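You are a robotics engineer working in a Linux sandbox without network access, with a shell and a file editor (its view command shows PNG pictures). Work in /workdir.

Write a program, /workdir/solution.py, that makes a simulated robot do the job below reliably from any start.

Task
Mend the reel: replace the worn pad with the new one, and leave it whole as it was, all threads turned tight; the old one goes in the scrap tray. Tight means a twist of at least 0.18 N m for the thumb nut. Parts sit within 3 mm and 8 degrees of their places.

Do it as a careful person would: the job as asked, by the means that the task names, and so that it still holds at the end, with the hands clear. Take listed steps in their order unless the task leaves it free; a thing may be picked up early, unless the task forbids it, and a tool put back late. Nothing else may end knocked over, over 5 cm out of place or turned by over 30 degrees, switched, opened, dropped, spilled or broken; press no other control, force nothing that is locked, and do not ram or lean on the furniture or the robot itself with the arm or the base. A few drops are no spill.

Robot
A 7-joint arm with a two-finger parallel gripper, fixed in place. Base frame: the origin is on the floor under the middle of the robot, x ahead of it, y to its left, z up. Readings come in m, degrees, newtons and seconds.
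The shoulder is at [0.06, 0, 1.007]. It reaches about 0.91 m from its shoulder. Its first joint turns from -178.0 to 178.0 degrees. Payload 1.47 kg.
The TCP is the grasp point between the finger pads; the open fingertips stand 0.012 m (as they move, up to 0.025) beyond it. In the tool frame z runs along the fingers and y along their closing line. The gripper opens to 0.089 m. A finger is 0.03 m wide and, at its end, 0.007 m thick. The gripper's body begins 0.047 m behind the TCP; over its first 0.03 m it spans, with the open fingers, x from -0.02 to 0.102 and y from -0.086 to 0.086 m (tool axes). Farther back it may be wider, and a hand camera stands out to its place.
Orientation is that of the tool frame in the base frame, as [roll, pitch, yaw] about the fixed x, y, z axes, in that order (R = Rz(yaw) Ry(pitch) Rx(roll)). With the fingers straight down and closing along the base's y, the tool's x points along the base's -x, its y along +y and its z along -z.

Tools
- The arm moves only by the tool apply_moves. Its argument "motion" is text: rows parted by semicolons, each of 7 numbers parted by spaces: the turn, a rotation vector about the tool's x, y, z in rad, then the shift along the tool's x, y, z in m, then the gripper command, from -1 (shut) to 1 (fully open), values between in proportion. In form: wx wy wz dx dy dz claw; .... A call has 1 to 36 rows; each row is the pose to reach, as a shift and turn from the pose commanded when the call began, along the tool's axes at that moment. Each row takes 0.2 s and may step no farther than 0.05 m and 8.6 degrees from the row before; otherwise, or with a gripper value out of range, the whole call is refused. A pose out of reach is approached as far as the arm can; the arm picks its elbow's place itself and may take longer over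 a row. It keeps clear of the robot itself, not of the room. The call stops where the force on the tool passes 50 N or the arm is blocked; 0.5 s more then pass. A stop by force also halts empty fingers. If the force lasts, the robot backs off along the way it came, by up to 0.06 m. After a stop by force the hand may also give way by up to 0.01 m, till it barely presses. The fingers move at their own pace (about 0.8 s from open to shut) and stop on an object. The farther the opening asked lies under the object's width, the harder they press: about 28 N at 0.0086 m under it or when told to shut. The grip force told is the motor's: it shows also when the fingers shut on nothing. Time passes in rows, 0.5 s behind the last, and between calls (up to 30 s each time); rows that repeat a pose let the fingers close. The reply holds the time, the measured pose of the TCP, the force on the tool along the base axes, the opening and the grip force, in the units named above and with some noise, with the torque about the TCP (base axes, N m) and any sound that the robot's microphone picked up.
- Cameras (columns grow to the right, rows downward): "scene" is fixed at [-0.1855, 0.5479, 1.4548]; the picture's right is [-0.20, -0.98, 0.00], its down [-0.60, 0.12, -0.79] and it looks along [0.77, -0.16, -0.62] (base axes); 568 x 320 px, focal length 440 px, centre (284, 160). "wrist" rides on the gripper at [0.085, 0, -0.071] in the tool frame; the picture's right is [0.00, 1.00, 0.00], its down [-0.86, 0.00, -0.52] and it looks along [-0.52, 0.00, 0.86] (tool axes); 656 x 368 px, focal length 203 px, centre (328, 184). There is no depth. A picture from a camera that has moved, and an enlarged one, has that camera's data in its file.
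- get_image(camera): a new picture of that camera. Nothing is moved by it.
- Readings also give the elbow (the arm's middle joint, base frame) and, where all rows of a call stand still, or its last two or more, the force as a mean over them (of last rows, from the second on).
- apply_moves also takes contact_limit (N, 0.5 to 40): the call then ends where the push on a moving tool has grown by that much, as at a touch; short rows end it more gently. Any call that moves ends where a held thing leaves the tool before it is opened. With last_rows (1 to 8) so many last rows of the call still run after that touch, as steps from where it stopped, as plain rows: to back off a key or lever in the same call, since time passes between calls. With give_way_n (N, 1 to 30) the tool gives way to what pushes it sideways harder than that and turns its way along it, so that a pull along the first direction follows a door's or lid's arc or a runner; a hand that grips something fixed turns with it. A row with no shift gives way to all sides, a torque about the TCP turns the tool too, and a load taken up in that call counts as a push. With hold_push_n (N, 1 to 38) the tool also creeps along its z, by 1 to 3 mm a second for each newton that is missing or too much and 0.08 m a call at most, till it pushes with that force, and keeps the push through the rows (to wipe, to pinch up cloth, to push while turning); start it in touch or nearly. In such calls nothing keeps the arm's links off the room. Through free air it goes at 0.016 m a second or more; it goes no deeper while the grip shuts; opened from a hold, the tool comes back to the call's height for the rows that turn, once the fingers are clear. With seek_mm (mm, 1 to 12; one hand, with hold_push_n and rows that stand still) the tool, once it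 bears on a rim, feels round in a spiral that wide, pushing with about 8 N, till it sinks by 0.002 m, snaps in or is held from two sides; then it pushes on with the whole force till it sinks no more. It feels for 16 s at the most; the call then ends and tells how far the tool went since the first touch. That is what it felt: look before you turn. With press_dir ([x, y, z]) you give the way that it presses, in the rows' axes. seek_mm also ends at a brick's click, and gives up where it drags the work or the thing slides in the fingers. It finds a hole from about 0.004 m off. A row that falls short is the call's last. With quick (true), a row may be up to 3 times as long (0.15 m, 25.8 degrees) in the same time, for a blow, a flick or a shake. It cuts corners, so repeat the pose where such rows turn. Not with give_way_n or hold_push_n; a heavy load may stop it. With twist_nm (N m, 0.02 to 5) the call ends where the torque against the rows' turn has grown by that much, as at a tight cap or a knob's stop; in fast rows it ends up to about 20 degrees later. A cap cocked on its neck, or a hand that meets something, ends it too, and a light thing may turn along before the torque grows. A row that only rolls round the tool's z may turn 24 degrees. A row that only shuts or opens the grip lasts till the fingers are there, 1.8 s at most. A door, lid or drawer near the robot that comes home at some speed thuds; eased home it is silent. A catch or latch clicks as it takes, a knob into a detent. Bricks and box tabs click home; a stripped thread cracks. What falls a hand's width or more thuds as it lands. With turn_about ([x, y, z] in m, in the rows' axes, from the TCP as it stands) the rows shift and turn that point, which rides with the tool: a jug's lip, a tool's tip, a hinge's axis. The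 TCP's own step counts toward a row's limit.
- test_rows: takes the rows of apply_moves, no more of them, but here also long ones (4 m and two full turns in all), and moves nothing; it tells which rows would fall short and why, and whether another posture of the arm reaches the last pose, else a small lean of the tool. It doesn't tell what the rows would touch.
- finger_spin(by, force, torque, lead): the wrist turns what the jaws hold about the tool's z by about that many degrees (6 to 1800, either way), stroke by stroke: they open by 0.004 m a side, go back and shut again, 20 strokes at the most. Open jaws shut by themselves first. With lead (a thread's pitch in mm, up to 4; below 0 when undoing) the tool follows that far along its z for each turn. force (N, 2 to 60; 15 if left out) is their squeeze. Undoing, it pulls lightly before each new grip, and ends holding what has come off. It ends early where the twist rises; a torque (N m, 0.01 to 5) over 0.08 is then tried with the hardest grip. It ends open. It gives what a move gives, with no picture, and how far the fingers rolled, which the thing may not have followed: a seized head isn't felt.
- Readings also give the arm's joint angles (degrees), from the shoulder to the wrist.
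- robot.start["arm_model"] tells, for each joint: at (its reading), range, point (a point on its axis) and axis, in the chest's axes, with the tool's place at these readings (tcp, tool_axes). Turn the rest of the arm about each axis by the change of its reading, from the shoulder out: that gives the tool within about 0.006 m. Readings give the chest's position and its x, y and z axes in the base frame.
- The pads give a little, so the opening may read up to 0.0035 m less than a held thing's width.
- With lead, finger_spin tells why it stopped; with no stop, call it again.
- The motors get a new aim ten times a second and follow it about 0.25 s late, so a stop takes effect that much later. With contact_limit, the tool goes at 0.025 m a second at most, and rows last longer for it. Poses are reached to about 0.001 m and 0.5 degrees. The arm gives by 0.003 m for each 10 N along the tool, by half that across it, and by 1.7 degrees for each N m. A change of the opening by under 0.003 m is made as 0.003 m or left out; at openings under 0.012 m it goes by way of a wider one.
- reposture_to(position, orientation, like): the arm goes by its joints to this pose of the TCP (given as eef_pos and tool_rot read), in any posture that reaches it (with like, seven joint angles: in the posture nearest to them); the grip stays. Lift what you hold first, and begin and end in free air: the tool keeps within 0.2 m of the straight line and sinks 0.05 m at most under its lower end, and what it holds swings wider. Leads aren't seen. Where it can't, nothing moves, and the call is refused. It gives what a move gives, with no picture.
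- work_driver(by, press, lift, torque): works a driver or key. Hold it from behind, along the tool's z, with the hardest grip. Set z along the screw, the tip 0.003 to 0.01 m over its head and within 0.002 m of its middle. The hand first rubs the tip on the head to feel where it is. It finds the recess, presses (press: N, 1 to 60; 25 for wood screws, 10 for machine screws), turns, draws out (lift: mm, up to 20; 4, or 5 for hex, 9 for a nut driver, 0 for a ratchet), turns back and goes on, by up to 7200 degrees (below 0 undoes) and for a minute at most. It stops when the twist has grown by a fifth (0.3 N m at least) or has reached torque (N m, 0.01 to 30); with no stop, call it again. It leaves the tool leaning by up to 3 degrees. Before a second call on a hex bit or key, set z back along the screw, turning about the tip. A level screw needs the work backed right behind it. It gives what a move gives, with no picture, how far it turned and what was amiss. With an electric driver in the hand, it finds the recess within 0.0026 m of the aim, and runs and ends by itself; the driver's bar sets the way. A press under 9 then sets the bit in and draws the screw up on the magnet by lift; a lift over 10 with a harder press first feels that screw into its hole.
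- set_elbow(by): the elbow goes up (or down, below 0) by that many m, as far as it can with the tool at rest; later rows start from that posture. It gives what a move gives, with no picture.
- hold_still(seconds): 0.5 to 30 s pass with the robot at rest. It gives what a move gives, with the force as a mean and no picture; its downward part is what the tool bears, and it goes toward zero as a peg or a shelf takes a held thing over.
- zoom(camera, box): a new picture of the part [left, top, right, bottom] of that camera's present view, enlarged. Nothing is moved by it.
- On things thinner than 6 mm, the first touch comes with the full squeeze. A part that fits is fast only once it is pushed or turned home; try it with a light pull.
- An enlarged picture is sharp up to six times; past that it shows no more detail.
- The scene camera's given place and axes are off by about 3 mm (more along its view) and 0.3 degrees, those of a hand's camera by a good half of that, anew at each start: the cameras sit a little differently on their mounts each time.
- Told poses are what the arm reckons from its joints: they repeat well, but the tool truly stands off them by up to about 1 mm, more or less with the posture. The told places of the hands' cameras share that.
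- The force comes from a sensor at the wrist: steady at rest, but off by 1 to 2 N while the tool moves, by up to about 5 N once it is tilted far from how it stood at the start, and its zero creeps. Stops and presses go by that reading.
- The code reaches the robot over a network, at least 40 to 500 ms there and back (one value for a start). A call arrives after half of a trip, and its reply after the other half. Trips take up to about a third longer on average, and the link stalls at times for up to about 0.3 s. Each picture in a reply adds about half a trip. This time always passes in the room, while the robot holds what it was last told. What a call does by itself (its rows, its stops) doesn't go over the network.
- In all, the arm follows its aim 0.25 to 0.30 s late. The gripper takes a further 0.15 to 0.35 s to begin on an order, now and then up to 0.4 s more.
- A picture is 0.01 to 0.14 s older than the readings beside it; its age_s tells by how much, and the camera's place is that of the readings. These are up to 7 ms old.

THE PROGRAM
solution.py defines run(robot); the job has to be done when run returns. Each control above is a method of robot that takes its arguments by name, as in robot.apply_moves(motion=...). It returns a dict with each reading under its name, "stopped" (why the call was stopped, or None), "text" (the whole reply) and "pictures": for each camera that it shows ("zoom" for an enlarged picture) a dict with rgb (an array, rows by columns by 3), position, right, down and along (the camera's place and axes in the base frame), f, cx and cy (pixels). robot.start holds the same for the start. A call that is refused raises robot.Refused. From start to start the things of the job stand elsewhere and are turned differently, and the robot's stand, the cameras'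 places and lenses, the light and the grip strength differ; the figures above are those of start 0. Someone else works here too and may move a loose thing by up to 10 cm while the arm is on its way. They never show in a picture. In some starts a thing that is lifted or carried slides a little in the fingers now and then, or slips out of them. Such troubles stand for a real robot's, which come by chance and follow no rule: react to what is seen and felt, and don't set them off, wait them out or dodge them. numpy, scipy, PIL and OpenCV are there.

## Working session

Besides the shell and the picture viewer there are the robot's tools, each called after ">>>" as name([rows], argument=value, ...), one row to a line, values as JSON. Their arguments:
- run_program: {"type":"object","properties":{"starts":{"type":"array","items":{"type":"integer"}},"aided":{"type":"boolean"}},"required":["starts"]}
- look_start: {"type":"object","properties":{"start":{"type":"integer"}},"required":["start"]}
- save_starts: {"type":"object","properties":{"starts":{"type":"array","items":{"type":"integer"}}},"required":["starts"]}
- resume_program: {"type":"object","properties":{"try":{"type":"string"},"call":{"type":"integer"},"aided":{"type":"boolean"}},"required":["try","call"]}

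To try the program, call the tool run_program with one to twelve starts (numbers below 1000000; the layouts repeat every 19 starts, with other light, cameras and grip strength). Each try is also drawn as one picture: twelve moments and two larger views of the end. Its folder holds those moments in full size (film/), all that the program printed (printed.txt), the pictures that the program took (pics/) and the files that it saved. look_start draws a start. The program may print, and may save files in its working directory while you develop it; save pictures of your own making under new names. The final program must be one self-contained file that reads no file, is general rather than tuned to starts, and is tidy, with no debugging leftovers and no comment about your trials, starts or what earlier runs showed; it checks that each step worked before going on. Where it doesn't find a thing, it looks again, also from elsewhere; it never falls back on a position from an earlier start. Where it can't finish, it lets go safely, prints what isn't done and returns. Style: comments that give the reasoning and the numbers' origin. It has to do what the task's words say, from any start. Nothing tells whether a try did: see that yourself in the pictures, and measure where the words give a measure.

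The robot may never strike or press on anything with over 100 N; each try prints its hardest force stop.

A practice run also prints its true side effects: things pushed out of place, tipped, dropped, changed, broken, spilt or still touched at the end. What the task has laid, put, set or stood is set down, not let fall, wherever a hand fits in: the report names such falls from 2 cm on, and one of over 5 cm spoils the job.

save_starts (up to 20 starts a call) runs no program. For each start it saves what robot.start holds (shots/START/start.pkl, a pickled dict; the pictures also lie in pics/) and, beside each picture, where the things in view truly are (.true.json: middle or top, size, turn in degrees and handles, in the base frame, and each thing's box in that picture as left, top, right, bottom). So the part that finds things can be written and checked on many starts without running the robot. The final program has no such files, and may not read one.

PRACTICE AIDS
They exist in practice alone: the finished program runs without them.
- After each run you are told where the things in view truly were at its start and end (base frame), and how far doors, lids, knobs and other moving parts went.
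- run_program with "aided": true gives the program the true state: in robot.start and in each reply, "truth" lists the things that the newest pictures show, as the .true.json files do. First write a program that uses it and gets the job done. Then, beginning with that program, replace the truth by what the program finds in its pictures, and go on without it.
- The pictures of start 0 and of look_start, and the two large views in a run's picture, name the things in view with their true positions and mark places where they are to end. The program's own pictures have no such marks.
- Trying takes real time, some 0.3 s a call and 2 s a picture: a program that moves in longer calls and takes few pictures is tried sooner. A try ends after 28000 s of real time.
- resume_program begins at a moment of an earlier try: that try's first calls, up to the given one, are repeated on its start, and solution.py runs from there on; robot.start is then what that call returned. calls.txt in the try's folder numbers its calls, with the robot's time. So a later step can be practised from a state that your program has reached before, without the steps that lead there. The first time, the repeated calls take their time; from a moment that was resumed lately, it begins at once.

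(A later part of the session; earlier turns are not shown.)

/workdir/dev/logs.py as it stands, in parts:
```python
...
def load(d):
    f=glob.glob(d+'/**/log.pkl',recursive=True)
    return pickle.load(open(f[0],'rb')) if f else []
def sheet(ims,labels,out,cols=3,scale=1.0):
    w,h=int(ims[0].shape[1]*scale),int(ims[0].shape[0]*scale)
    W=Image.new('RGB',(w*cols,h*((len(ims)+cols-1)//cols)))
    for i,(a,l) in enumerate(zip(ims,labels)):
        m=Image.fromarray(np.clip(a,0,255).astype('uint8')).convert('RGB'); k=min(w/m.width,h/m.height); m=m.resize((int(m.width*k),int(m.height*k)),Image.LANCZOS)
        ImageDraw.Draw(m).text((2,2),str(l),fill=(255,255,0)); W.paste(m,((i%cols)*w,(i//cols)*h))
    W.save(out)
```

```bash
cd /workdir; cat dev/logs.py; cat runs/009_start30/log.txt | cut -c1-230 | sed -n 25,200p | grep -v "zoom wrist"
```

```text
import pickle,glob,numpy as np
from PIL import Image, ImageDraw
def load(d):
    f=glob.glob(d+'/**/log.pkl',recursive=True)
    return pickle.load(open(f[0],'rb')) if f else []
def sheet(ims,labels,out,cols=3,scale=1.0):
    w,h=int(ims[0].shape[1]*scale),int(ims[0].shape[0]*scale)
    W=Image.new('RGB',(w*cols,h*((len(ims)+cols-1)//cols)))
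    for i,(a,l) in enumerate(zip(ims,labels)):
        m=Image.fromarray(np.clip(a,0,255).astype('uint8')).convert('RGB'); k=min(w/m.width,h/m.height); m=m.resize((int(m.width*k),int(m.height*k)),Image.LANCZOS)
        ImageDraw.Draw(m).text((2,2),str(l),fill=(255,255,0)); W.paste(m,((i%cols)*w,(i//cols)*h))
    W.save(out)
26 [14.9s] apply_moves {'contact_limit': 3} t 65.6 [0.5261, 0.4995, 0.8529] [-179.9, 0.2, -155.1] F [1.0, -1.1, -0.3] T [-0.02, -0.02, 0.03] gap 0.0295 27.8 j7 -159.3 stop: stopped in row 3: the force on the tool changed by as muc
PULL 5 True
27 [11.1s] apply_moves {} t 66.6 [0.5261, 0.4995, 0.8529] [-179.9, 0.3, -155.3] F [4.4, 0.4, -2.3] T [0.01, -0.02, 0.02] gap 0.0295 27.8 j7 -159.0 stop: None []
28 [21.0s] apply_moves {} t 71.1 [0.5237, 0.5004, 0.8531] [-179.9, -0.1, -110.7] F [0.2, 0.9, 0.5] T [-0.14, 0.03, 0.01] gap 0.0387 0.0 j7 139.7 stop: None []
29 [49.1s] apply_moves {} t 75.5 [0.5256, 0.4998, 0.855] [-179.9, 0.2, -155.1] F [4.8, -0.3, -0.2] T [-0.05, -0.02, 0.0] gap 0.0295 28.2 j7 -158.4 stop: None []
30 [21.6s] apply_moves {'contact_limit': 3} t 77.1 [0.5252, 0.4999, 0.8569] [-179.9, 0.3, -155.0] F [2.9, -0.4, 0.1] T [-0.03, 0.0, 0.01] gap 0.0295 28.2 j7 -158.5 stop: stopped in row 3: the force on the tool changed by as much a
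PULL 6 True
31 [13.4s] apply_moves {} t 78.1 [0.5256, 0.5001, 0.855] [-179.8, 0.2, -155.0] F [3.2, -1.3, -0.2] T [-0.08, 0.01, 0.0] gap 0.0295 28.1 j7 -158.4 stop: None []
32 [16.6s] apply_moves {} t 82.1 [0.5241, 0.5009, 0.854] [-179.9, 0.0, -110.5] F [0.1, 0.8, -0.1] T [-0.12, 0.01, 0.01] gap 0.0375 0.1 j7 140.2 stop: None []
33 [53.5s] apply_moves {} t 86.5 [0.5255, 0.4999, 0.8553] [-179.8, 0.3, -155.3] F [2.6, -2.0, 0.0] T [-0.08, -0.02, 0.01] gap 0.0295 28.2 j7 -157.4 stop: None []
34 [25.4s] apply_moves {'contact_limit': 3} t 88.2 [0.525, 0.5, 0.8584] [-179.7, 0.3, -155.1] F [1.9, -0.6, 0.0] T [-0.11, 0.02, 0.0] gap 0.0295 28.4 j7 -157.5 stop: stopped in row 3: the force on the tool changed by as much as wa
PULL 7 True
35 [14.1s] apply_moves {} t 89.3 [0.5251, 0.4996, 0.8561] [-179.9, 0.0, -155.3] F [3.6, 0.2, -0.5] T [0.0, -0.03, 0.01] gap 0.0301 28.0 j7 -157.5 stop: None []
{'name': 'thumb nut', 'centre': [0.525, 0.5, 0.839], 'size': [0.03, 0.03, 0.015], 'yaw': -64.0, 'tilt': 0, 'foot_top_z': [0.831, 0.846]}
37 [23.6s] apply_moves {} t 94.0 [0.5246, 0.4994, 0.8559] [179.9, 0.1, -110.5] F [0.3, 0.4, 0.3] T [-0.06, 0.02, 0.0] gap 0.0375 0.0 j7 140.5 stop: None []
38 [60.3s] apply_moves {} t 98.7 [0.5254, 0.4999, 0.8565] [-179.9, -0.1, -155.1] F [3.3, -0.6, -0.8] T [-0.07, -0.05, 0.0] gap 0.0301 27.3 j7 -157.7 stop: None []
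39 [22.2s] apply_moves {'contact_limit': 3} t 100.2 [0.5254, 0.5, 0.8589] [180.0, 0.0, -154.9] F [1.7, 0.3, 0.0] T [-0.04, 0.0, 0.01] gap 0.0301 27.8 j7 -157.8 stop: stopped in row 3: the force on the tool changed by as much as wa
PULL 8 True
40 [15.3s] apply_moves {} t 101.3 [0.5255, 0.4997, 0.8564] [-180.0, 0.1, -155.5] F [2.6, 0.8, -0.2] T [-0.04, -0.05, 0.01] gap 0.0301 27.6 j7 -157.2 stop: None []
41 [23.2s] apply_moves {} t 105.5 [0.5246, 0.4994, 0.8563] [-179.8, 0.0, -110.7] F [0.0, -0.2, -0.1] T [0.01, 0.0, 0.01] gap 0.0375 0.0 j7 140.8 stop: None []
42 [57.7s] apply_moves {} t 109.7 [0.525, 0.4996, 0.8572] [-179.9, 0.2, -155.2] F [1.3, -0.5, -0.8] T [-0.08, 0.01, 0.0] gap 0.0301 28.6 j7 -157.4 stop: None []
43 [18.5s] apply_moves {'contact_limit': 3} t 111.1 [0.5247, 0.4998, 0.8626] [-180.0, 0.2, -155.5] F [0.6, 0.2, -0.8] T [-0.09, 0.05, 0.0] gap 0.0301 28.3 j7 -157.2 stop: None []
PULL 9 False
44 [8.9s] apply_moves {} t 112.2 [0.5242, 0.4998, 0.8722] [-179.9, 0.1, -155.5] F [-0.1, 0.4, -0.8] T [-0.06, -0.02, 0.01] gap 0.0301 27.4 j7 -157.1 stop: None []
INHAND nut lifted [ -0.2   1.2 -17.2] 0
46 [10.6s] apply_moves {} t 115.3 [0.3225, 0.6164, 0.8729] [179.9, -0.1, -162.8] F [-0.2, 0.1, -0.7] T [-0.01, -0.01, 0.0] gap 0.0301 28.1 j7 -129.7 stop: None []
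INHAND nut carried [ -0.5   0.6 -17.9] 0
48 [8.6s] apply_moves {} t 117.7 [0.3231, 0.6165, 0.769] [179.8, 0.0, -162.8] F [0.4, 0.1, -0.8] T [-0.01, 0.07, 0.0] gap 0.0301 28.4 j7 -129.0 stop: None []
49 [6.8s] apply_moves {'contact_limit': 3} t 119.5 [0.3233, 0.6168, 0.7655] [179.9, 0.0, -162.8] F [0.3, 0.2, 0.1] T [-0.06, 0.05, 0.01] gap 0.0301 28.0 j7 -129.0 stop: stopped in row 5: the force on the tool changed by as much as
50 [4.2s] apply_moves {} t 120.9 [0.3233, 0.6168, 0.7655] [179.9, 0.0, -162.8] F [0.5, 0.3, -0.4] T [-0.05, 0.08, 0.01] gap 0.0397 0.1 j7 -129.0 stop: None ['mean force: [0.33, 0.38, -0.24]']
51 [3.6s] apply_moves {} t 122.4 [0.3239, 0.6171, 0.8856] [179.8, 0.1, -162.8] F [0.5, 0.6, 0.4] T [-0.08, 0.08, 0.0] gap 0.0397 0.2 j7 -128.7 stop: None []
    reel base [0.525, 0.5, 0.789] [0.15, 0.12, 0.098] -60.0 0 [0.74, 0.838]
    new pad [0.484, 0.186, 0.744] [0.048, 0.048, 0.009] 109.0 0 [0.74, 0.749]
    white reel flange [0.525, 0.5, 0.79] [0.084, 0.084, 0.022] -60.0 0 [0.779, 0.801]
    satin ribbon roll [0.525, 0.5, 0.795] [0.056, 0.056, 0.025] -60.0 0 [0.783, 0.808]
    blue reel flange [0.525, 0.5, 0.816] [0.084, 0.084, 0.016] -57.0 0 [0.808, 0.824]
    thumb nut [0.323, 0.618, 0.747] [0.03, 0.03, 0.015] -165.0 0 [0.74, 0.755]
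    scrap tray [0.629, 0.328, 0.75] [0.12, 0.1, 0.02] 155.0 0 [0.74, 0.76]
53 [4.8s] apply_moves {} t 125.0 [0.5241, 0.5008, 0.8946] [179.7, -0.1, -162.7] F [0.6, 1.4, -0.2] T [-0.18, 0.09, 0.0] gap 0.0428 0.1 j7 -149.6 stop: None []
55 [22.4s] apply_moves {} t 127.5 [0.526, 0.5012, 0.8348] [179.8, 0.4, -163.0] F [-0.4, 0.7, 7.5] T [-0.13, 0.09, 0.01] gap 0.0453 0.0 j7 -148.9 stop: None []
57 [41.0s] apply_moves {} t 129.9 [0.5273, 0.5001, 0.8364] [179.9, 0.3, -163.2] F [-0.8, -2.2, 13.0] T [-0.33, 0.1, 0.0] gap 0.0288 27.3 j7 -148.8 stop: None ['mean force: [-0.49, -1.59, 12.19]']
58 [20.5s] apply_moves {} t 131.3 [0.526, 0.4993, 0.8662] [179.9, 0.0, -163.2] F [2.8, 1.3, -0.4] T [-0.03, -0.05, 0.0] gap 0.0288 27.5 j7 -148.8 stop: None []
INHAND blue lifted [ -2.    0.7 -21.2] 0
60 [14.5s] apply_moves {} t 133.7 [0.3903, 0.5698, 0.8663] [180.0, -0.1, -163.1] F [0.4, 0.7, -0.5] T [-0.12, 0.05, 0.01] gap 0.0288 27.6 j7 -135.7 stop: None []
INHAND blue carried [ -2.3   0.2 -20.3] 0
62 [6.8s] apply_moves {} t 136.1 [0.3917, 0.5721, 0.7686] [180.0, 0.0, -163.1] F [0.3, 1.1, 6.1] T [-0.32, 0.04, -0.01] gap 0.0288 27.6 j7 -135.9 stop: None []
63 [7.4s] apply_moves {'contact_limit': 3} t 137.5 [0.3913, 0.5711, 0.7687] [180.0, 0.1, -163.2] F [-0.3, 0.0, 0.8] T [-0.03, 0.05, 0.02] gap 0.0288 27.9 j7 -135.8 stop: stopped in row 3: the force on the tool changed by as much a
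64 [4.3s] apply_moves {} t 139.1 [0.3904, 0.57, 0.7684] [180.0, 0.1, -163.1] F [0.1, 0.6, -0.3] T [-0.09, 0.02, 0.0] gap 0.0415 0.1 j7 -135.8 stop: None ['mean force: [0.05, 0.42, 0.1]']
65 [3.3s] apply_moves {} t 140.8 [0.39, 0.5698, 0.886] [180.0, 0.1, -163.2] F [0.1, 0.6, -0.2] T [-0.09, 0.01, 0.0] gap 0.0415 0.1 j7 -135.4 stop: None []
    reel base [0.523, 0.501, 0.789] [0.15, 0.12, 0.098] -60.0 0 [0.74, 0.838]
    new pad [0.484, 0.186, 0.744] [0.048, 0.048, 0.009] 109.0 0 [0.74, 0.749]
    white reel flange [0.522, 0.501, 0.79] [0.084, 0.084, 0.022] -60.0 0 [0.779, 0.801]
    satin ribbon roll [0.522, 0.501, 0.795] [0.056, 0.056, 0.025] -60.0 0 [0.783, 0.808]
    blue reel flange [0.389, 0.57, 0.748] [0.084, 0.084, 0.016] -56.0 0 [0.74, 0.756]
    thumb nut [0.323, 0.618, 0.747] [0.03, 0.03, 0.015] -165.0 0 [0.74, 0.755]
    scrap tray [0.629, 0.328, 0.75] [0.12, 0.1, 0.02] 155.0 0 [0.74, 0.76]
67 [3.6s] apply_moves {} t 142.9 [0.5246, 0.4993, 0.8847] [-180.0, 0.0, -162.9] F [0.1, 0.3, -0.1] T [-0.05, 0.01, 0.0] gap 0.0716 0.0 j7 -149.5 stop: None []
MOVED roll [0.525 0.5   0.   ] [0.522 0.501 0.795]
70 [3.4s] hold_still {'seconds': 1} t 145.6 [0.5243, 0.4996, 0.8847] [-180.0, 0.1, -162.9] F [0.2, 0.5, -0.1] T [-0.07, 0.03, 0.0] gap 0.0716 0.0 j7 -149.5 stop: None ['mean force: [0.06, 0.57, -0.04]']
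72 [2.8s] apply_moves {} t 147.1 [0.5218, 0.5012, 0.8845] [-180.0, 0.1, -162.9] F [0.1, 0.5, -0.4] T [-0.07, 0.01, 0.0] gap 0.0716 0.1 j7 -149.2 stop: None []
74 [16.0s] apply_moves {} t 149.7 [0.5229, 0.5014, 0.802] [180.0, 0.2, -162.9] F [-0.4, -0.3, 6.5] T [-0.12, 0.07, -0.01] gap 0.0673 0.0 j7 -148.7 stop: None []
76 [34.8s] apply_moves {} t 152.5 [0.5236, 0.5006, 0.8051] [179.9, 0.2, -163.1] F [0.1, 0.4, 1.0] T [-0.08, 0.02, 0.0] gap 0.0542 26.5 j7 -148.6 stop: stopped in row 1: the held thing left the tool; the commanded pose is now the m
77 [21.6s] apply_moves {} t 154.3 [0.5233, 0.5007, 0.8704] [179.9, 0.3, -163.1] F [0.4, 0.2, -1.3] T [-0.1, 0.04, 0.0] gap 0.0542 26.9 j7 -148.4 stop: None []
INHAND roll lifted [-1.3  1.3 -9.4] 0
79 [17.1s] apply_moves {} t 156.8 [0.4163, 0.6229, 0.8696] [179.8, 0.5, -163.1] F [0.7, 0.0, -0.7] T [0.0, 0.1, -0.01] gap 0.0542 26.1 j7 -135.8 stop: None ['out of reach, approached as far as the arm can: row 6 (row 6: the arm is
INHAND roll carried [ -1.3   0.1 -10.6] 0
81 [7.6s] apply_moves {} t 159.0 [0.4063, 0.6407, 0.7852] [179.9, 1.5, -163.2] F [1.4, -3.3, 22.4] T [-0.64, -0.11, 0.01] gap 0.0542 27.4 j7 -133.9 stop: None []
82 [10.0s] apply_moves {'contact_limit': 3} t 160.8 [0.4057, 0.6431, 0.7807] [179.9, 1.8, -163.2] F [0.4, 0.3, -0.6] T [-0.03, 0.05, 0.0] gap 0.0549 27.1 j7 -133.8 stop: stopped in row 5: the force on the tool changed by as much a
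83 [5.9s] apply_moves {} t 162.5 [0.4057, 0.6432, 0.7814] [179.9, 1.8, -163.2] F [0.2, 0.5, -0.4] T [-0.07, 0.02, -0.01] gap 0.0719 0.0 j7 -133.7 stop: None ['mean force: [0.17, 0.49, -0.49]']
84 [5.8s] apply_moves {} t 164.3 [0.3983, 0.6473, 0.7968] [179.8, 2.0, -163.3] F [0.3, 0.1, -0.4] T [-0.02, 0.04, 0.0] gap 0.0719 0.1 j7 -133.1 stop: None ['out of reach, approached as far as the arm can: row 1 (row 1: the arm is 
    reel base [0.523, 0.501, 0.789] [0.15, 0.12, 0.098] -60.0 0 [0.74, 0.838]
    new pad [0.484, 0.186, 0.744] [0.048, 0.048, 0.009] 109.0 0 [0.74, 0.749]
    white reel flange [0.412, 0.63, 0.754] [0.084, 0.084, 0.022] -56.0 4 [0.739, 0.768]
    satin ribbon roll [0.405, 0.651, 0.77] [0.056, 0.056, 0.025] -52.0 33 [0.74, 0.799]
    blue reel flange [0.389, 0.571, 0.748] [0.084, 0.084, 0.016] -57.0 0 [0.74, 0.756]
    thumb nut [0.323, 0.618, 0.747] [0.03, 0.03, 0.015] -165.0 0 [0.74, 0.755]
    scrap tray [0.629, 0.328, 0.75] [0.12, 0.1, 0.02] 155.0 0 [0.74, 0.76]
    worn pad [0.523, 0.501, 0.774] [0.048, 0.048, 0.009] -72.0 0 [0.77, 0.779]
86 [9.3s] apply_moves {} t 166.9 [0.5422, 0.479, 0.8262] [179.4, 1.9, -163.2] F [-1.2, 1.8, -0.2] T [-0.03, 0.06, 0.0] gap 0.0415 0.0 j7 -150.7 stop: None []
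MOVED white [0.525 0.5   0.   ] [0.414 0.607 0.754]
89 [7.4s] hold_still {'seconds': 1} t 169.6 [0.5424, 0.4786, 0.8259] [179.7, 1.9, -163.2] F [-2.0, 1.7, -0.4] T [-0.05, 0.1, -0.02] gap 0.0415 0.0 j7 -150.5 stop: None ['mean force: [-2.02, 1.61, -0.44]']
91 [6.1s] apply_moves {} t 171.8 [0.4273, 0.5922, 0.8412] [179.8, 2.0, -163.2] F [-0.1, 0.5, 0.0] T [-0.06, -0.01, -0.01] gap 0.0418 0.0 j7 -136.8 stop: None []
93 [4.8s] apply_moves {} t 173.8 [0.4258, 0.6022, 0.7751] [178.8, 2.3, -163.3] F [0.7, 2.7, 8.3] T [-0.01, 0.19, -0.04] gap 0.045 2.6 j7 -136.1 stop: None []
95 [6.1s] apply_moves {} t 175.4 [0.426, 0.6012, 0.7733] [179.0, 2.3, -163.2] F [0.3, 2.9, 8.5] T [-0.1, 0.05, 0.01] gap 0.0459 21.3 j7 -136.1 stop: None ['mean force: [0.38, 2.94, 8.52]']
96 [6.3s] apply_moves {} t 176.7 [0.4236, 0.5974, 0.7914] [179.9, 1.8, -163.2] F [0.5, 0.4, -0.6] T [-0.05, 0.08, 0.0] gap 0.0121 2.6 j7 -135.8 stop: stopped in row 3: the held thing left the tool; the commanded pose is now the me
INHAND white lifted [ -6.6  -4.4 -37.4] 4
98 [5.8s] apply_moves {} t 179.4 [0.4413, 0.6188, 0.8369] [179.8, 1.9, -163.3] F [0.5, 0.4, 0.0] T [-0.07, 0.07, 0.0] gap 0.0 19.6 j7 -137.2 stop: None ['out of reach, approached as far as the arm can: row 3 (row 3: the arm is str
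INHAND white carried [-24.3 -25.8 -82.9] 4
LOST white
100 [4.1s] apply_moves {} t 181.8 [0.4414, 0.6187, 0.8366] [179.9, 1.8, -163.3] F [0.1, 0.3, -0.2] T [-0.04, 0.01, -0.01] gap 0.0887 0.0 j7 -137.2 stop: None ['mean force: [0.05, 0.25, -0.29]']
102 [5.0s] apply_moves {} t 184.3 [0.3928, 0.5547, 0.9462] [179.8, 1.9, -163.3] F [0.2, 0.4, 0.2] T [-0.06, 0.02, 0.0] gap 0.0887 0.0 j7 -134.2 stop: None []
    reel base [0.568, 0.455, 0.789] [0.15, 0.12, 0.098] -57.0 0 [0.74, 0.838]
    new pad [0.484, 0.186, 0.744] [0.048, 0.048, 0.009] 109.0 0 [0.74, 0.749]
    white reel flange [0.417, 0.593, 0.754] [0.084, 0.084, 0.022] -76.0 4 [0.739, 0.769]
    satin ribbon roll [0.47, 0.609, 0.755] [0.056, 0.056, 0.025] -63.0 6 [0.739, 0.772]
    blue reel flange [0.388, 0.543, 0.748] [0.084, 0.084, 0.016] -58.0 0 [0.74, 0.756]
    thumb nut [0.323, 0.618, 0.747] [0.03, 0.03, 0.015] -165.0 0 [0.74, 0.755]
    scrap tray [0.64, 0.309, 0.75] [0.12, 0.1, 0.02] 152.0 0 [0.74, 0.76]
    worn pad [0.568, 0.454, 0.774] [0.048, 0.048, 0.009] -70.0 0 [0.77, 0.779]
105 [4.2s] apply_moves {} t 186.9 [0.4086, 0.5836, 0.8693] [-180.0, 1.6, -163.2] F [0.3, 0.1, 0.0] T [-0.02, 0.04, -0.01] gap 0.0415 0.1 j7 -133.7 stop: None []
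107 [3.3s] apply_moves {} t 188.8 [0.4142, 0.5885, 0.7871] [179.8, 1.8, -163.2] F [0.5, 0.2, 0.3] T [-0.02, 0.07, -0.01] gap 0.0415 0.0 j7 -134.0 stop: None []
109 [12.6s] apply_moves {} t 193.3 [0.4188, 0.597, 0.7689] [178.4, 2.5, -163.3] F [1.6, 3.7, 20.4] T [0.04, 0.39, 0.0] gap 0.0403 0.0 j7 -133.9 stop: None []
111 [6.2s] apply_moves {} t 195.7 [0.4176, 0.599, 0.7733] [179.3, 2.7, -163.3] F [-0.5, 4.9, 26.9] T [-0.65, 0.17, -0.09] gap 0.0239 27.2 j7 -133.3 stop: None ['mean force: [-0.16, 2.28, 24.5]']
112 [9.5s] apply_moves {} t 198.1 [0.4118, 0.5864, 0.8537] [179.8, 1.7, -163.3] F [0.8, 0.3, -1.4] T [-0.05, 0.11, -0.01] gap 0.0239 27.4 j7 -133.6 stop: None []
INHAND white lifted [  3.2   2.6 -17.7] 2
114 [6.0s] apply_moves {} t 200.1 [0.4394, 0.6165, 0.8578] [179.8, 1.9, -163.3] F [0.1, 0.3, -0.2] T [-0.05, 0.02, 0.0] gap 0.0239 27.2 j7 -136.1 stop: None ['out of reach, approached as far as the arm can: row 3 (row 3: the arm i
INHAND white carried [  3.6   1.5 -18.8] 2
116 [7.9s] apply_moves {} t 202.4 [0.4509, 0.6282, 0.7893] [179.8, 5.1, -163.7] F [-4.6, -4.8, 31.9] T [-0.67, -0.92, -0.25] gap 0.0239 27.9 j7 -135.6 stop: None []
117 [6.2s] apply_moves {'contact_limit': 3} t 203.4 [0.4509, 0.6283, 0.7892] [179.8, 5.1, -163.6] F [-4.9, -5.5, 32.3] T [-0.7, -0.92, -0.27] gap 0.0239 27.4 j7 -135.6 stop: None ['out of reach, approached as far as the arm can: r
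118 [6.8s] apply_moves {} t 204.8 [0.4454, 0.6252, 0.7685] [-179.8, 3.3, -163.2] F [0.7, 0.7, 0.5] T [-0.08, 0.12, -0.01] gap 0.0418 0.3 j7 -136.1 stop: stopped in row 1: the force on the tool passed its limit at 50 N (the reading
119 [4.6s] apply_moves {} t 206.2 [0.4417, 0.6235, 0.8387] [180.0, 3.5, -163.3] F [0.5, 0.5, -0.1] T [-0.07, 0.07, -0.02] gap 0.0415 0.1 j7 -136.2 stop: None ['out of reach, approached as far as the arm can: row 3 (row 3: the arm 
    reel base [0.568, 0.455, 0.789] [0.15, 0.12, 0.098] -57.0 0 [0.74, 0.838]
    new pad [0.484, 0.186, 0.744] [0.048, 0.048, 0.009] 109.0 0 [0.74, 0.749]
    white reel flange [0.456, 0.629, 0.751] [0.084, 0.084, 0.022] -84.0 0 [0.74, 0.762]
    satin ribbon roll [0.569, 0.603, 0.752] [0.056, 0.056, 0.025] 9.0 0 [0.74, 0.765]
    blue reel flange [0.385, 0.532, 0.748] [0.084, 0.084, 0.016] -58.0 0 [0.74, 0.756]
    thumb nut [0.323, 0.618, 0.747] [0.03, 0.03, 0.015] -165.0 0 [0.74, 0.755]
    scrap tray [0.64, 0.309, 0.75] [0.12, 0.1, 0.02] 152.0 0 [0.74, 0.76]
    worn pad [0.568, 0.454, 0.774] [0.048, 0.048, 0.009] -70.0 0 [0.77, 0.779]
121 [8.9s] apply_moves {} t 210.1 [0.4123, 0.3926, 1.0215] [179.9, 3.6, -163.3] F [0.5, 0.3, -0.6] T [-0.05, 0.07, -0.01] gap 0.0415 0.1 j7 -146.0 stop: None ['stops so far: 1, the hardest at 50 N']
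124 [4.5s] apply_moves {} t 213.0 [0.5182, 0.4937, 0.8657] [-180.0, 3.5, -163.2] F [-0.7, 0.8, -0.9] T [-0.13, -0.09, -0.01] gap 0.0617 0.2 j7 -144.5 stop: None ['stops so far: 1, the hardest at 50 N']
MOVED worn [0.525 0.5   0.   ] [0.568 0.454 0.774]
127 [4.5s] hold_still {'seconds': 1} t 215.7 [0.5189, 0.4934, 0.8663] [179.9, 3.6, -163.3] F [0.0, 0.5, -0.2] T [-0.08, 0.01, 0.0] gap 0.0617 0.0 j7 -144.5 stop: None ['mean force: [0.1, 0.48, -0.33]', 'stops so far: 1, the hardes
129 [5.1s] apply_moves {} t 218.2 [0.5632, 0.4491, 0.875] [179.9, 3.6, -163.3] F [0.6, 0.5, -0.5] T [-0.09, 0.1, -0.01] gap 0.0617 0.0 j7 -150.2 stop: None ['stops so far: 1, the hardest at 50 N']
131 [6.0s] apply_moves {} t 220.4 [0.5687, 0.4515, 0.7917] [179.9, 3.6, -163.3] F [0.8, 0.0, 0.5] T [-0.02, 0.08, -0.01] gap 0.0617 0.1 j7 -149.3 stop: stopped in row 4: the force on the tool passed its limit at 50 N (the readings
133 [9.5s] apply_moves {} t 223.1 [0.5678, 0.4533, 0.7922] [179.7, 3.5, -163.4] F [-1.6, 2.7, 1.0] T [0.04, 0.07, 0.0] gap 0.048 27.7 j7 -149.2 stop: None ['mean force: [-0.86, 1.79, 0.63]', 'stops so far: 2, the hardest at 50 N']
134 [11.0s] apply_moves {} t 225.9 [0.5642, 0.4529, 0.8703] [179.9, 3.5, -163.5] F [0.6, 0.6, -0.5] T [-0.1, 0.09, -0.01] gap 0.0477 27.6 j7 -149.3 stop: None ['stops so far: 2, the hardest at 50 N']
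INHAND worn lifted [  0.8   1.1 -18.3] 0
136 [9.1s] apply_moves {} t 228.7 [0.6962, 0.3047, 0.8749] [178.7, 3.3, 177.7] F [0.6, 0.1, -0.3] T [-0.04, 0.09, -0.01] gap 0.0477 27.6 j7 -149.4 stop: None ['stops so far: 2, the hardest at 50 N']
138 [6.3s] apply_moves {} t 230.5 [0.638, 0.3075, 0.8707] [178.7, 3.3, 177.7] F [0.5, 0.4, -0.1] T [-0.07, 0.07, -0.01] gap 0.0477 27.0 j7 -146.9 stop: None ['stops so far: 2, the hardest at 50 N']
INHAND worn carried [  1.    1.5 -17.7] 1
140 [5.7s] apply_moves {} t 232.6 [0.6449, 0.3105, 0.7713] [178.7, 3.4, 177.7] F [0.3, 0.5, -0.1] T [-0.08, 0.04, -0.01] gap 0.0477 27.3 j7 -145.9 stop: None ['stops so far: 2, the hardest at 50 N']
141 [5.3s] apply_moves {'contact_limit': 3} t 234.3 [0.6446, 0.3106, 0.7685] [178.7, 3.3, 177.7] F [0.4, 0.3, -0.3] T [-0.04, 0.05, 0.0] gap 0.0477 27.1 j7 -145.8 stop: stopped in row 5: the force on the tool changed by as much as
142 [3.6s] apply_moves {} t 235.8 [0.6435, 0.3104, 0.7685] [178.7, 3.3, 177.7] F [0.3, 0.2, -0.4] T [-0.04, 0.05, 0.0] gap 0.0617 0.0 j7 -145.8 stop: None ['mean force: [0.37, 0.26, -0.14]', 'stops so far: 2, the hardest at 50 N']
143 [6.1s] apply_moves {} t 238.0 [0.6328, 0.3065, 0.8828] [178.8, 3.3, 177.7] F [0.1, 0.5, -0.2] T [-0.09, 0.01, -0.01] gap 0.0617 0.0 j7 -145.9 stop: None ['stops so far: 2, the hardest at 50 N']
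    reel base [0.568, 0.454, 0.789] [0.15, 0.12, 0.098] -57.0 0 [0.74, 0.839]
    new pad [0.484, 0.186, 0.744] [0.048, 0.048, 0.009] 109.0 0 [0.74, 0.749]
    white reel flange [0.456, 0.629, 0.751] [0.084, 0.084, 0.022] -84.0 0 [0.74, 0.762]
    satin ribbon roll [0.569, 0.603, 0.752] [0.056, 0.056, 0.025] 9.0 0 [0.74, 0.765]
    blue reel flange [0.385, 0.532, 0.748] [0.084, 0.084, 0.016] -58.0 0 [0.74, 0.756]
    thumb nut [0.323, 0.618, 0.747] [0.03, 0.03, 0.015] -165.0 0 [0.74, 0.755]
    scrap tray [0.64, 0.309, 0.75] [0.12, 0.1, 0.02] 152.0 0 [0.74, 0.76]
    worn pad [0.645, 0.311, 0.748] [0.048, 0.048, 0.009] -87.0 0 [0.744, 0.753]
145 [4.7s] apply_moves {} t 240.3 [0.5211, 0.4986, 0.8813] [-179.9, 3.6, -163.2] F [0.3, -0.2, 0.3] T [0.02, 0.03, 0.0] gap 0.0617 0.0 j7 -143.4 stop: None ['stops so far: 2, the hardest at 50 N']
```

```bash
cd /workdir; cat > /tmp/v.py <<'E'
import sys; sys.path.insert(0,'dev')
from logs import *
L=load(sys.argv[1]); a,b=int(sys.argv[2]),int(sys.argv[3])
S=[l for l in L if a<=l['n']<=b]
sheet([l['pic']['rgb'] for l in S],[f"{l['n']} {l['tag']} gap {l['gap']}" for l in S],'m1.png',3,1.0)
print([(l['n'],l['tag']) for l in S])
E
python /tmp/v.py runs/009_start30 52 90
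```

```text
[(52, 'parked_nut'), (54, 'above_blue'), (56, 'pre_blue'), (59, 'lifted_blue'), (61, 'carried_blue'), (66, 'parked_blue'), (68, 'above_roll'), (69, 'moved_roll'), (71, 'moved_roll'), (73, 'above_roll'), (75, 'pre_roll'), (78, 'lifted_roll'), (80, 'carried_roll'), (85, 'parked_roll'), (87, 'above_white'), (88, 'moved_white'), (90, 'moved_white')]
```

View /workdir/m1.png

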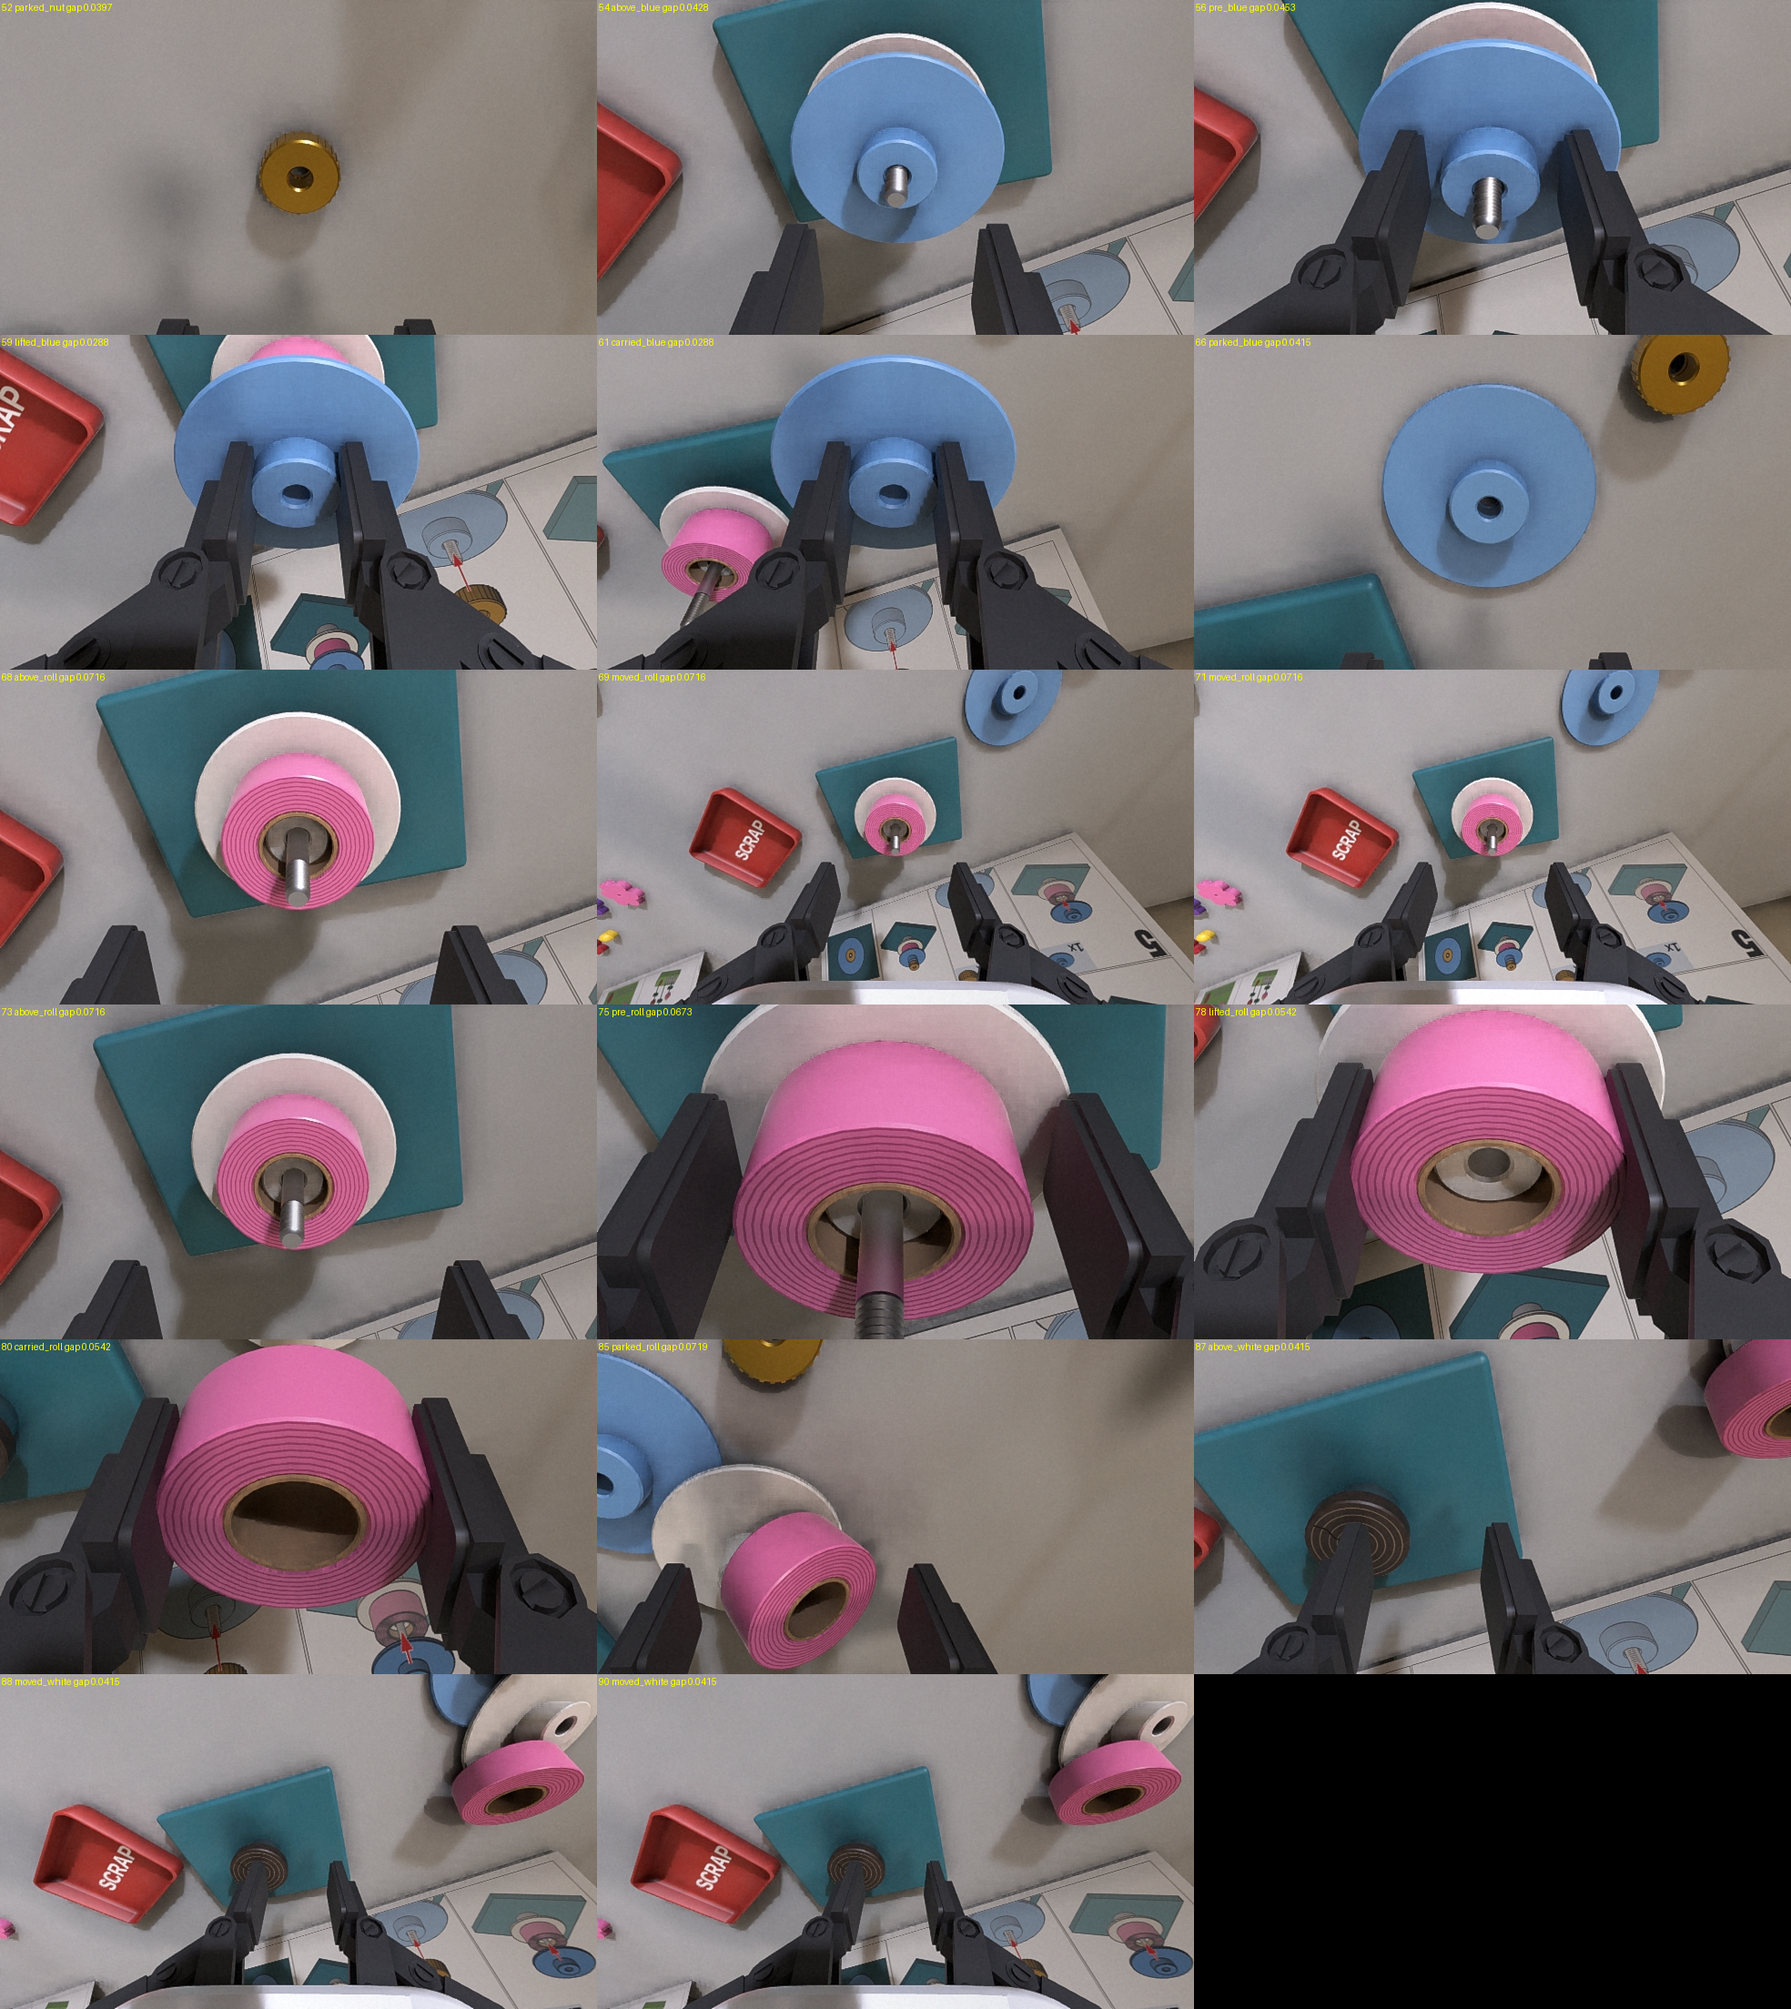

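```bash
cd /workdir; grep -v "zoom wrist" runs/009_start27/log.txt | cut -c1-330 | sed -n 14,60p; for s in 19 20 22 24 25 27 30 31 32 34 36 37; do echo $s; grep -h "INHAND nut\|PULL" runs/009_start$s/log.txt | tr '\n' '|' | cut -c1-300; echo; done
```

```text
{'name': 'thumb nut', 'centre': [0.342, 0.54, 0.836], 'size': [0.03, 0.03, 0.015], 'yaw': 153.0, 'tilt': 0, 'foot_top_z': [0.828, 0.843]}
22 [17.6s] apply_moves {} t 48.6 [0.3415, 0.5402, 0.851] [-179.9, 0.3, -95.1] F [0.1, 0.5, 0.0] T [-0.07, 0.02, 0.0] gap 0.0377 0.0 j7 136.1 stop: None []
23 [50.1s] apply_moves {} t 53.0 [0.3422, 0.54, 0.8522] [-179.9, 0.0, -139.9] F [0.4, 0.2, 0.2] T [-0.05, 0.01, -0.03] gap 0.0276 27.4 j7 -154.9 stop: None []
24 [18.0s] apply_moves {} t 57.2 [0.3426, 0.5395, 0.8532] [-179.9, 0.2, -95.3] F [0.0, 0.2, -0.2] T [-0.03, 0.0, 0.01] gap 0.0377 0.1 j7 136.3 stop: None []
25 [49.5s] apply_moves {} t 61.6 [0.3419, 0.5395, 0.854] [180.0, 0.1, -140.0] F [0.1, 0.4, 0.0] T [0.0, 0.01, -0.03] gap 0.0276 28.0 j7 -154.8 stop: None []
26 [16.4s] apply_moves {'contact_limit': 3} t 63.0 [0.3419, 0.5395, 0.854] [180.0, 0.1, -140.1] F [-0.1, -0.1, -0.3] T [-0.01, 0.01, 0.03] gap 0.0276 27.9 j7 -154.7 stop: stopped in row 3: the force on the tool changed by as much as was asked; the commanded pose now lies on the row's line, as far along as the tool got []
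PULL 5 True
27 [14.1s] apply_moves {} t 64.0 [0.3419, 0.5396, 0.854] [-179.9, 0.0, -140.0] F [-1.9, -2.1, 0.5] T [0.0, 0.0, 0.01] gap 0.0276 28.4 j7 -154.8 stop: None []
28 [19.6s] apply_moves {} t 68.3 [0.342, 0.5399, 0.854] [-179.8, 0.2, -95.3] F [0.3, 0.2, -0.1] T [-0.04, 0.06, 0.0] gap 0.0379 0.1 j7 136.9 stop: None []
29 [49.2s] apply_moves {} t 72.8 [0.3423, 0.5403, 0.8549] [-179.9, 0.0, -139.9] F [0.0, 0.1, -0.2] T [0.0, 0.02, -0.01] gap 0.0276 27.9 j7 -154.7 stop: None []
30 [14.8s] apply_moves {'contact_limit': 3} t 74.1 [0.3423, 0.5399, 0.86] [-179.9, 0.0, -140.2] F [0.0, 0.4, -0.8] T [-0.06, 0.01, 0.0] gap 0.0276 27.6 j7 -154.6 stop: None []
PULL 6 False
31 [4.8s] apply_moves {} t 75.1 [0.3419, 0.5404, 0.8729] [-179.9, 0.0, -140.2] F [0.4, 0.2, -0.6] T [-0.04, 0.06, 0.0] gap 0.0276 28.1 j7 -154.5 stop: None []
INHAND nut lifted [  0.1   0.6 -14.9] 0
33 [5.2s] apply_moves {} t 77.7 [0.1703, 0.6403, 0.8726] [-179.8, -0.2, -146.5] F [0.8, 0.4, -0.3] T [-0.07, 0.09, 0.0] gap 0.0 22.5 j7 -129.9 stop: stopped in row 7: the held thing left the tool; the commanded pose is now the measured one ['heard: thud']
INHAND nut carried [-104.3   43.7 -118.6] 86
LOST nut
35 [4.4s] apply_moves {} t 80.0 [0.1699, 0.6402, 0.8725] [-179.9, -0.2, -146.4] F [0.1, 0.6, 0.0] T [-0.09, 0.02, 0.01] gap 0.0888 0.1 j7 -130.0 stop: None ['mean force: [0.13, 0.61, 0.0]']
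37 [3.8s] apply_moves {} t 82.2 [0.1547, 0.5764, 0.9708] [-180.0, -0.1, -146.4] F [-0.2, 0.4, 0.0] T [-0.04, -0.03, 0.0] gap 0.0888 0.1 j7 -130.1 stop: None []
    reel base [0.342, 0.54, 0.789] [0.15, 0.12, 0.098] -27.0 0 [0.74, 0.838]
    new pad [0.408, 0.364, 0.744] [0.048, 0.048, 0.009] -92.0 0 [0.74, 0.749]
    white reel flange [0.343, 0.541, 0.79] [0.084, 0.084, 0.022] -10.0 0 [0.779, 0.801]
    satin ribbon roll [0.343, 0.541, 0.795] [0.056, 0.056, 0.025] -10.0 0 [0.783, 0.808]
    blue reel flange [0.342, 0.54, 0.816] [0.084, 0.084, 0.016] 14.0 0 [0.808, 0.824]
    thumb nut [0.066, 0.684, 0.754] [0.03, 0.03, 0.015] -127.0 90 [0.734, 0.773]
    scrap tray [0.552, 0.29, 0.75] [0.12, 0.1, 0.02] -35.0 0 [0.74, 0.76]
40 [5.5s] apply_moves {} t 85.3 [0.0653, 0.6825, 0.8848] [-179.7, -0.2, -146.4] F [0.2, 0.0, 0.5] T [-0.01, 0.04, 0.0] gap 0.0396 0.1 j7 -119.7 stop: None []
42 [4.8s] apply_moves {} t 87.2 [0.064, 0.6923, 0.8102] [178.1, 0.3, -146.5] F [-1.5, 4.9, 26.9] T [-0.05, 0.53, -0.05] gap 0.0473 7.8 j7 -120.0 stop: None []
44 [4.5s] apply_moves {} t 89.0 [0.0643, 0.7016, 0.8089] [176.1, 0.3, -147.0] F [-0.3, -0.2, 2.4] T [0.03, 0.05, 0.0] gap 0.0595 0.1 j7 -119.8 stop: stopped in row 2: the force on the tool passed its limit at 58 N (the readings are from after the stop); the commanded pose is now the measured one ['stops so far: 1, the hardest at
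46 [20.2s] apply_moves {} t 95.2 [0.0657, 0.702, 0.8095] [176.2, 0.7, -146.9] F [0.2, -0.3, 5.1] T [-0.1, 0.06, 0.02] gap 0.03 13.2 j7 -119.7 stop: None ['mean force: [0.18, -0.16, 4.97]', 'stops so far: 1, the hardest at 58 N']
47 [4.9s] apply_moves {} t 96.7 [0.0669, 0.6917, 0.8358] [176.4, 0.7, -146.9] F [0.0, 0.6, 0.3] T [-0.08, 0.0, 0.01] gap 0.0305 11.6 j7 -119.6 stop: stopped in row 3: the held thing left the tool; the commanded pose is now the measured one ['stops so far: 1, the hardest at 58 N']
INHAND nut lifted [ -0.9  -7.7 -81.8] 90
49 [4.2s] apply_moves {} t 98.5 [0.1402, 0.6552, 0.8684] [176.4, 0.5, -146.8] F [-0.4, 0.3, -0.1] T [-0.05, -0.03, 0.0] gap 0.0305 12.1 j7 -126.2 stop: None ['stops so far: 1, the hardest at 58 N']
INHAND nut carried [ -74.2   28.8 -114.4] 90
51 [6.4s] apply_moves {} t 101.4 [0.1384, 0.6616, 0.7667] [176.4, 0.7, -146.9] F [0.0, 0.1, 0.0] T [-0.02, 0.01, 0.0] gap 0.0305 11.7 j7 -124.5 stop: None ['stops so far: 1, the hardest at 58 N']
52 [5.7s] apply_moves {'contact_limit': 3} t 103.3 [0.1384, 0.6611, 0.7614] [176.4, 0.6, -146.9] F [0.2, 0.4, 0.3] T [-0.08, 0.03, 0.0] gap 0.0305 11.7 j7 -125.4 stop: stopped in row 5: the force on the tool changed by as much as was asked; the commanded pose now lies on the row's line, as far along as the tool got ['stops so fa
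53 [4.1s] apply_moves {} t 104.8 [0.1383, 0.6617, 0.7623] [176.4, 0.6, -146.9] F [-0.2, 1.4, 2.1] T [-0.07, 0.1, -0.01] gap 0.0415 0.0 j7 -125.4 stop: None ['mean force: [-0.12, 0.92, 1.45]', 'stops so far: 1, the hardest at 58 N']
54 [4.7s] apply_moves {} t 107.0 [0.1437, 0.65, 0.8842] [176.2, 0.8, -146.9] F [0.1, 0.5, -0.3] T [-0.07, 0.03, 0.01] gap 0.0401 0.0 j7 -126.2 stop: None ['stops so far: 1, the hardest at 58 N']
    reel base [0.342, 0.54, 0.789] [0.15, 0.12, 0.098] -27.0 0 [0.74, 0.838]
    new pad [0.408, 0.364, 0.744] [0.048, 0.048, 0.009] -92.0 0 [0.74, 0.749]
    white reel flange [0.343, 0.541, 0.79] [0.084, 0.084, 0.022] -10.0 0 [0.779, 0.801]
    satin ribbon roll [0.343, 0.541, 0.795] [0.056, 0.056, 0.025] -10.0 0 [0.783, 0.808]
    blue reel flange [0.342, 0.54, 0.816] [0.084, 0.084, 0.016] 14.0 0 [0.808, 0.824]
    thumb nut [0.066, 0.684, 0.754] [0.03, 0.03, 0.015] -127.0 90 [0.734, 0.773]
    scrap tray [0.552, 0.29, 0.75] [0.12, 0.1, 0.02] -35.0 0 [0.74, 0.76]
56 [5.4s] apply_moves {} t 109.4 [0.3462, 0.5367, 0.8819] [176.4, 0.7, -147.0] F [0.9, -0.2, 0.0] T [0.0, 0.13, 0.0] gap 0.0427 0.1 j7 -149.3 stop: None ['stops so far: 1, the hardest at 58 N']
58 [15.2s] apply_moves {} t 111.9 [0.3461, 0.5404, 0.8351] [177.3, 0.6, -147.1] F [-3.0, -13.3, 27.4] T [-1.08, 0.13, -0.03] gap 0.0425 8.1 j7 -148.4 stop: None ['stops so far: 1, the hardest at 58 N']
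19
PULL 5 True|PULL 6 False|INHAND nut lifted [  0.5   0.3 -16.3] 0|INHAND nut carried [ -0.4   0.8 -16.6] 0|

20
PULL 5 True|PULL 6 True|PULL 7 False|INHAND nut lifted [  0.5  -0.2 -15.9] 0|INHAND nut carried [ -0.5   0.6 -16.3] 0|

22
PULL 5 True|PULL 6 False|INHAND nut lifted [ -0.2   0.1 -15.4] 0|INHAND nut carried [ -1.9  -0.1 -15.5] 0|

24
PULL 5 True|PULL 6 False|INHAND nut lifted [  0.2   0.6 -15.9] 0|INHAND nut carried [  0.7  -0.1 -16.3] 0|

25
PULL 5 True|PULL 6 False|INHAND nut lifted [  0.5   0.5 -15. ] 0|INHAND nut carried [ -0.4   0.3 -15.6] 0|

27
PULL 5 True|PULL 6 False|INHAND nut lifted [  0.1   0.6 -14.9] 0|INHAND nut carried [-104.3   43.7 -118.6] 86|INHAND nut lifted [ -0.9  -7.7 -81.8] 90|INHAND nut carried [ -74.2   28.8 -114.4] 90|

30
PULL 5 True|PULL 6 True|PULL 7 True|PULL 8 True|PULL 9 False|INHAND nut lifted [ -0.2   1.2 -17.2] 0|INHAND nut carried [ -0.5   0.6 -17.9] 0|

31
PULL 5 True|PULL 6 False|INHAND nut lifted [  0.5   0.2 -15.8] 0|INHAND nut carried [  0.   -0.3 -15.7] 0|

32
PULL 5 True|PULL 6 False|INHAND nut lifted [  1.3   0.8 -15.9] 0|INHAND nut carried [ -0.6   0.  -16.3] 0|

34
PULL 5 True|PULL 6 False|INHAND nut lifted [  0.4   0.3 -15.8] 0|INHAND nut carried [ -0.2   0.  -16.1] 0|

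36
PULL 5 True|PULL 6 False|INHAND nut lifted [  0.2  -0.5 -14.9] 0|INHAND nut carried [  0.1  -0.3 -15.9] 0|

37
PULL 5 True|PULL 6 False|INHAND nut lifted [  0.2   0.3 -15.9] 0|INHAND nut carried [  0.    0.1 -15.8] 0|
```

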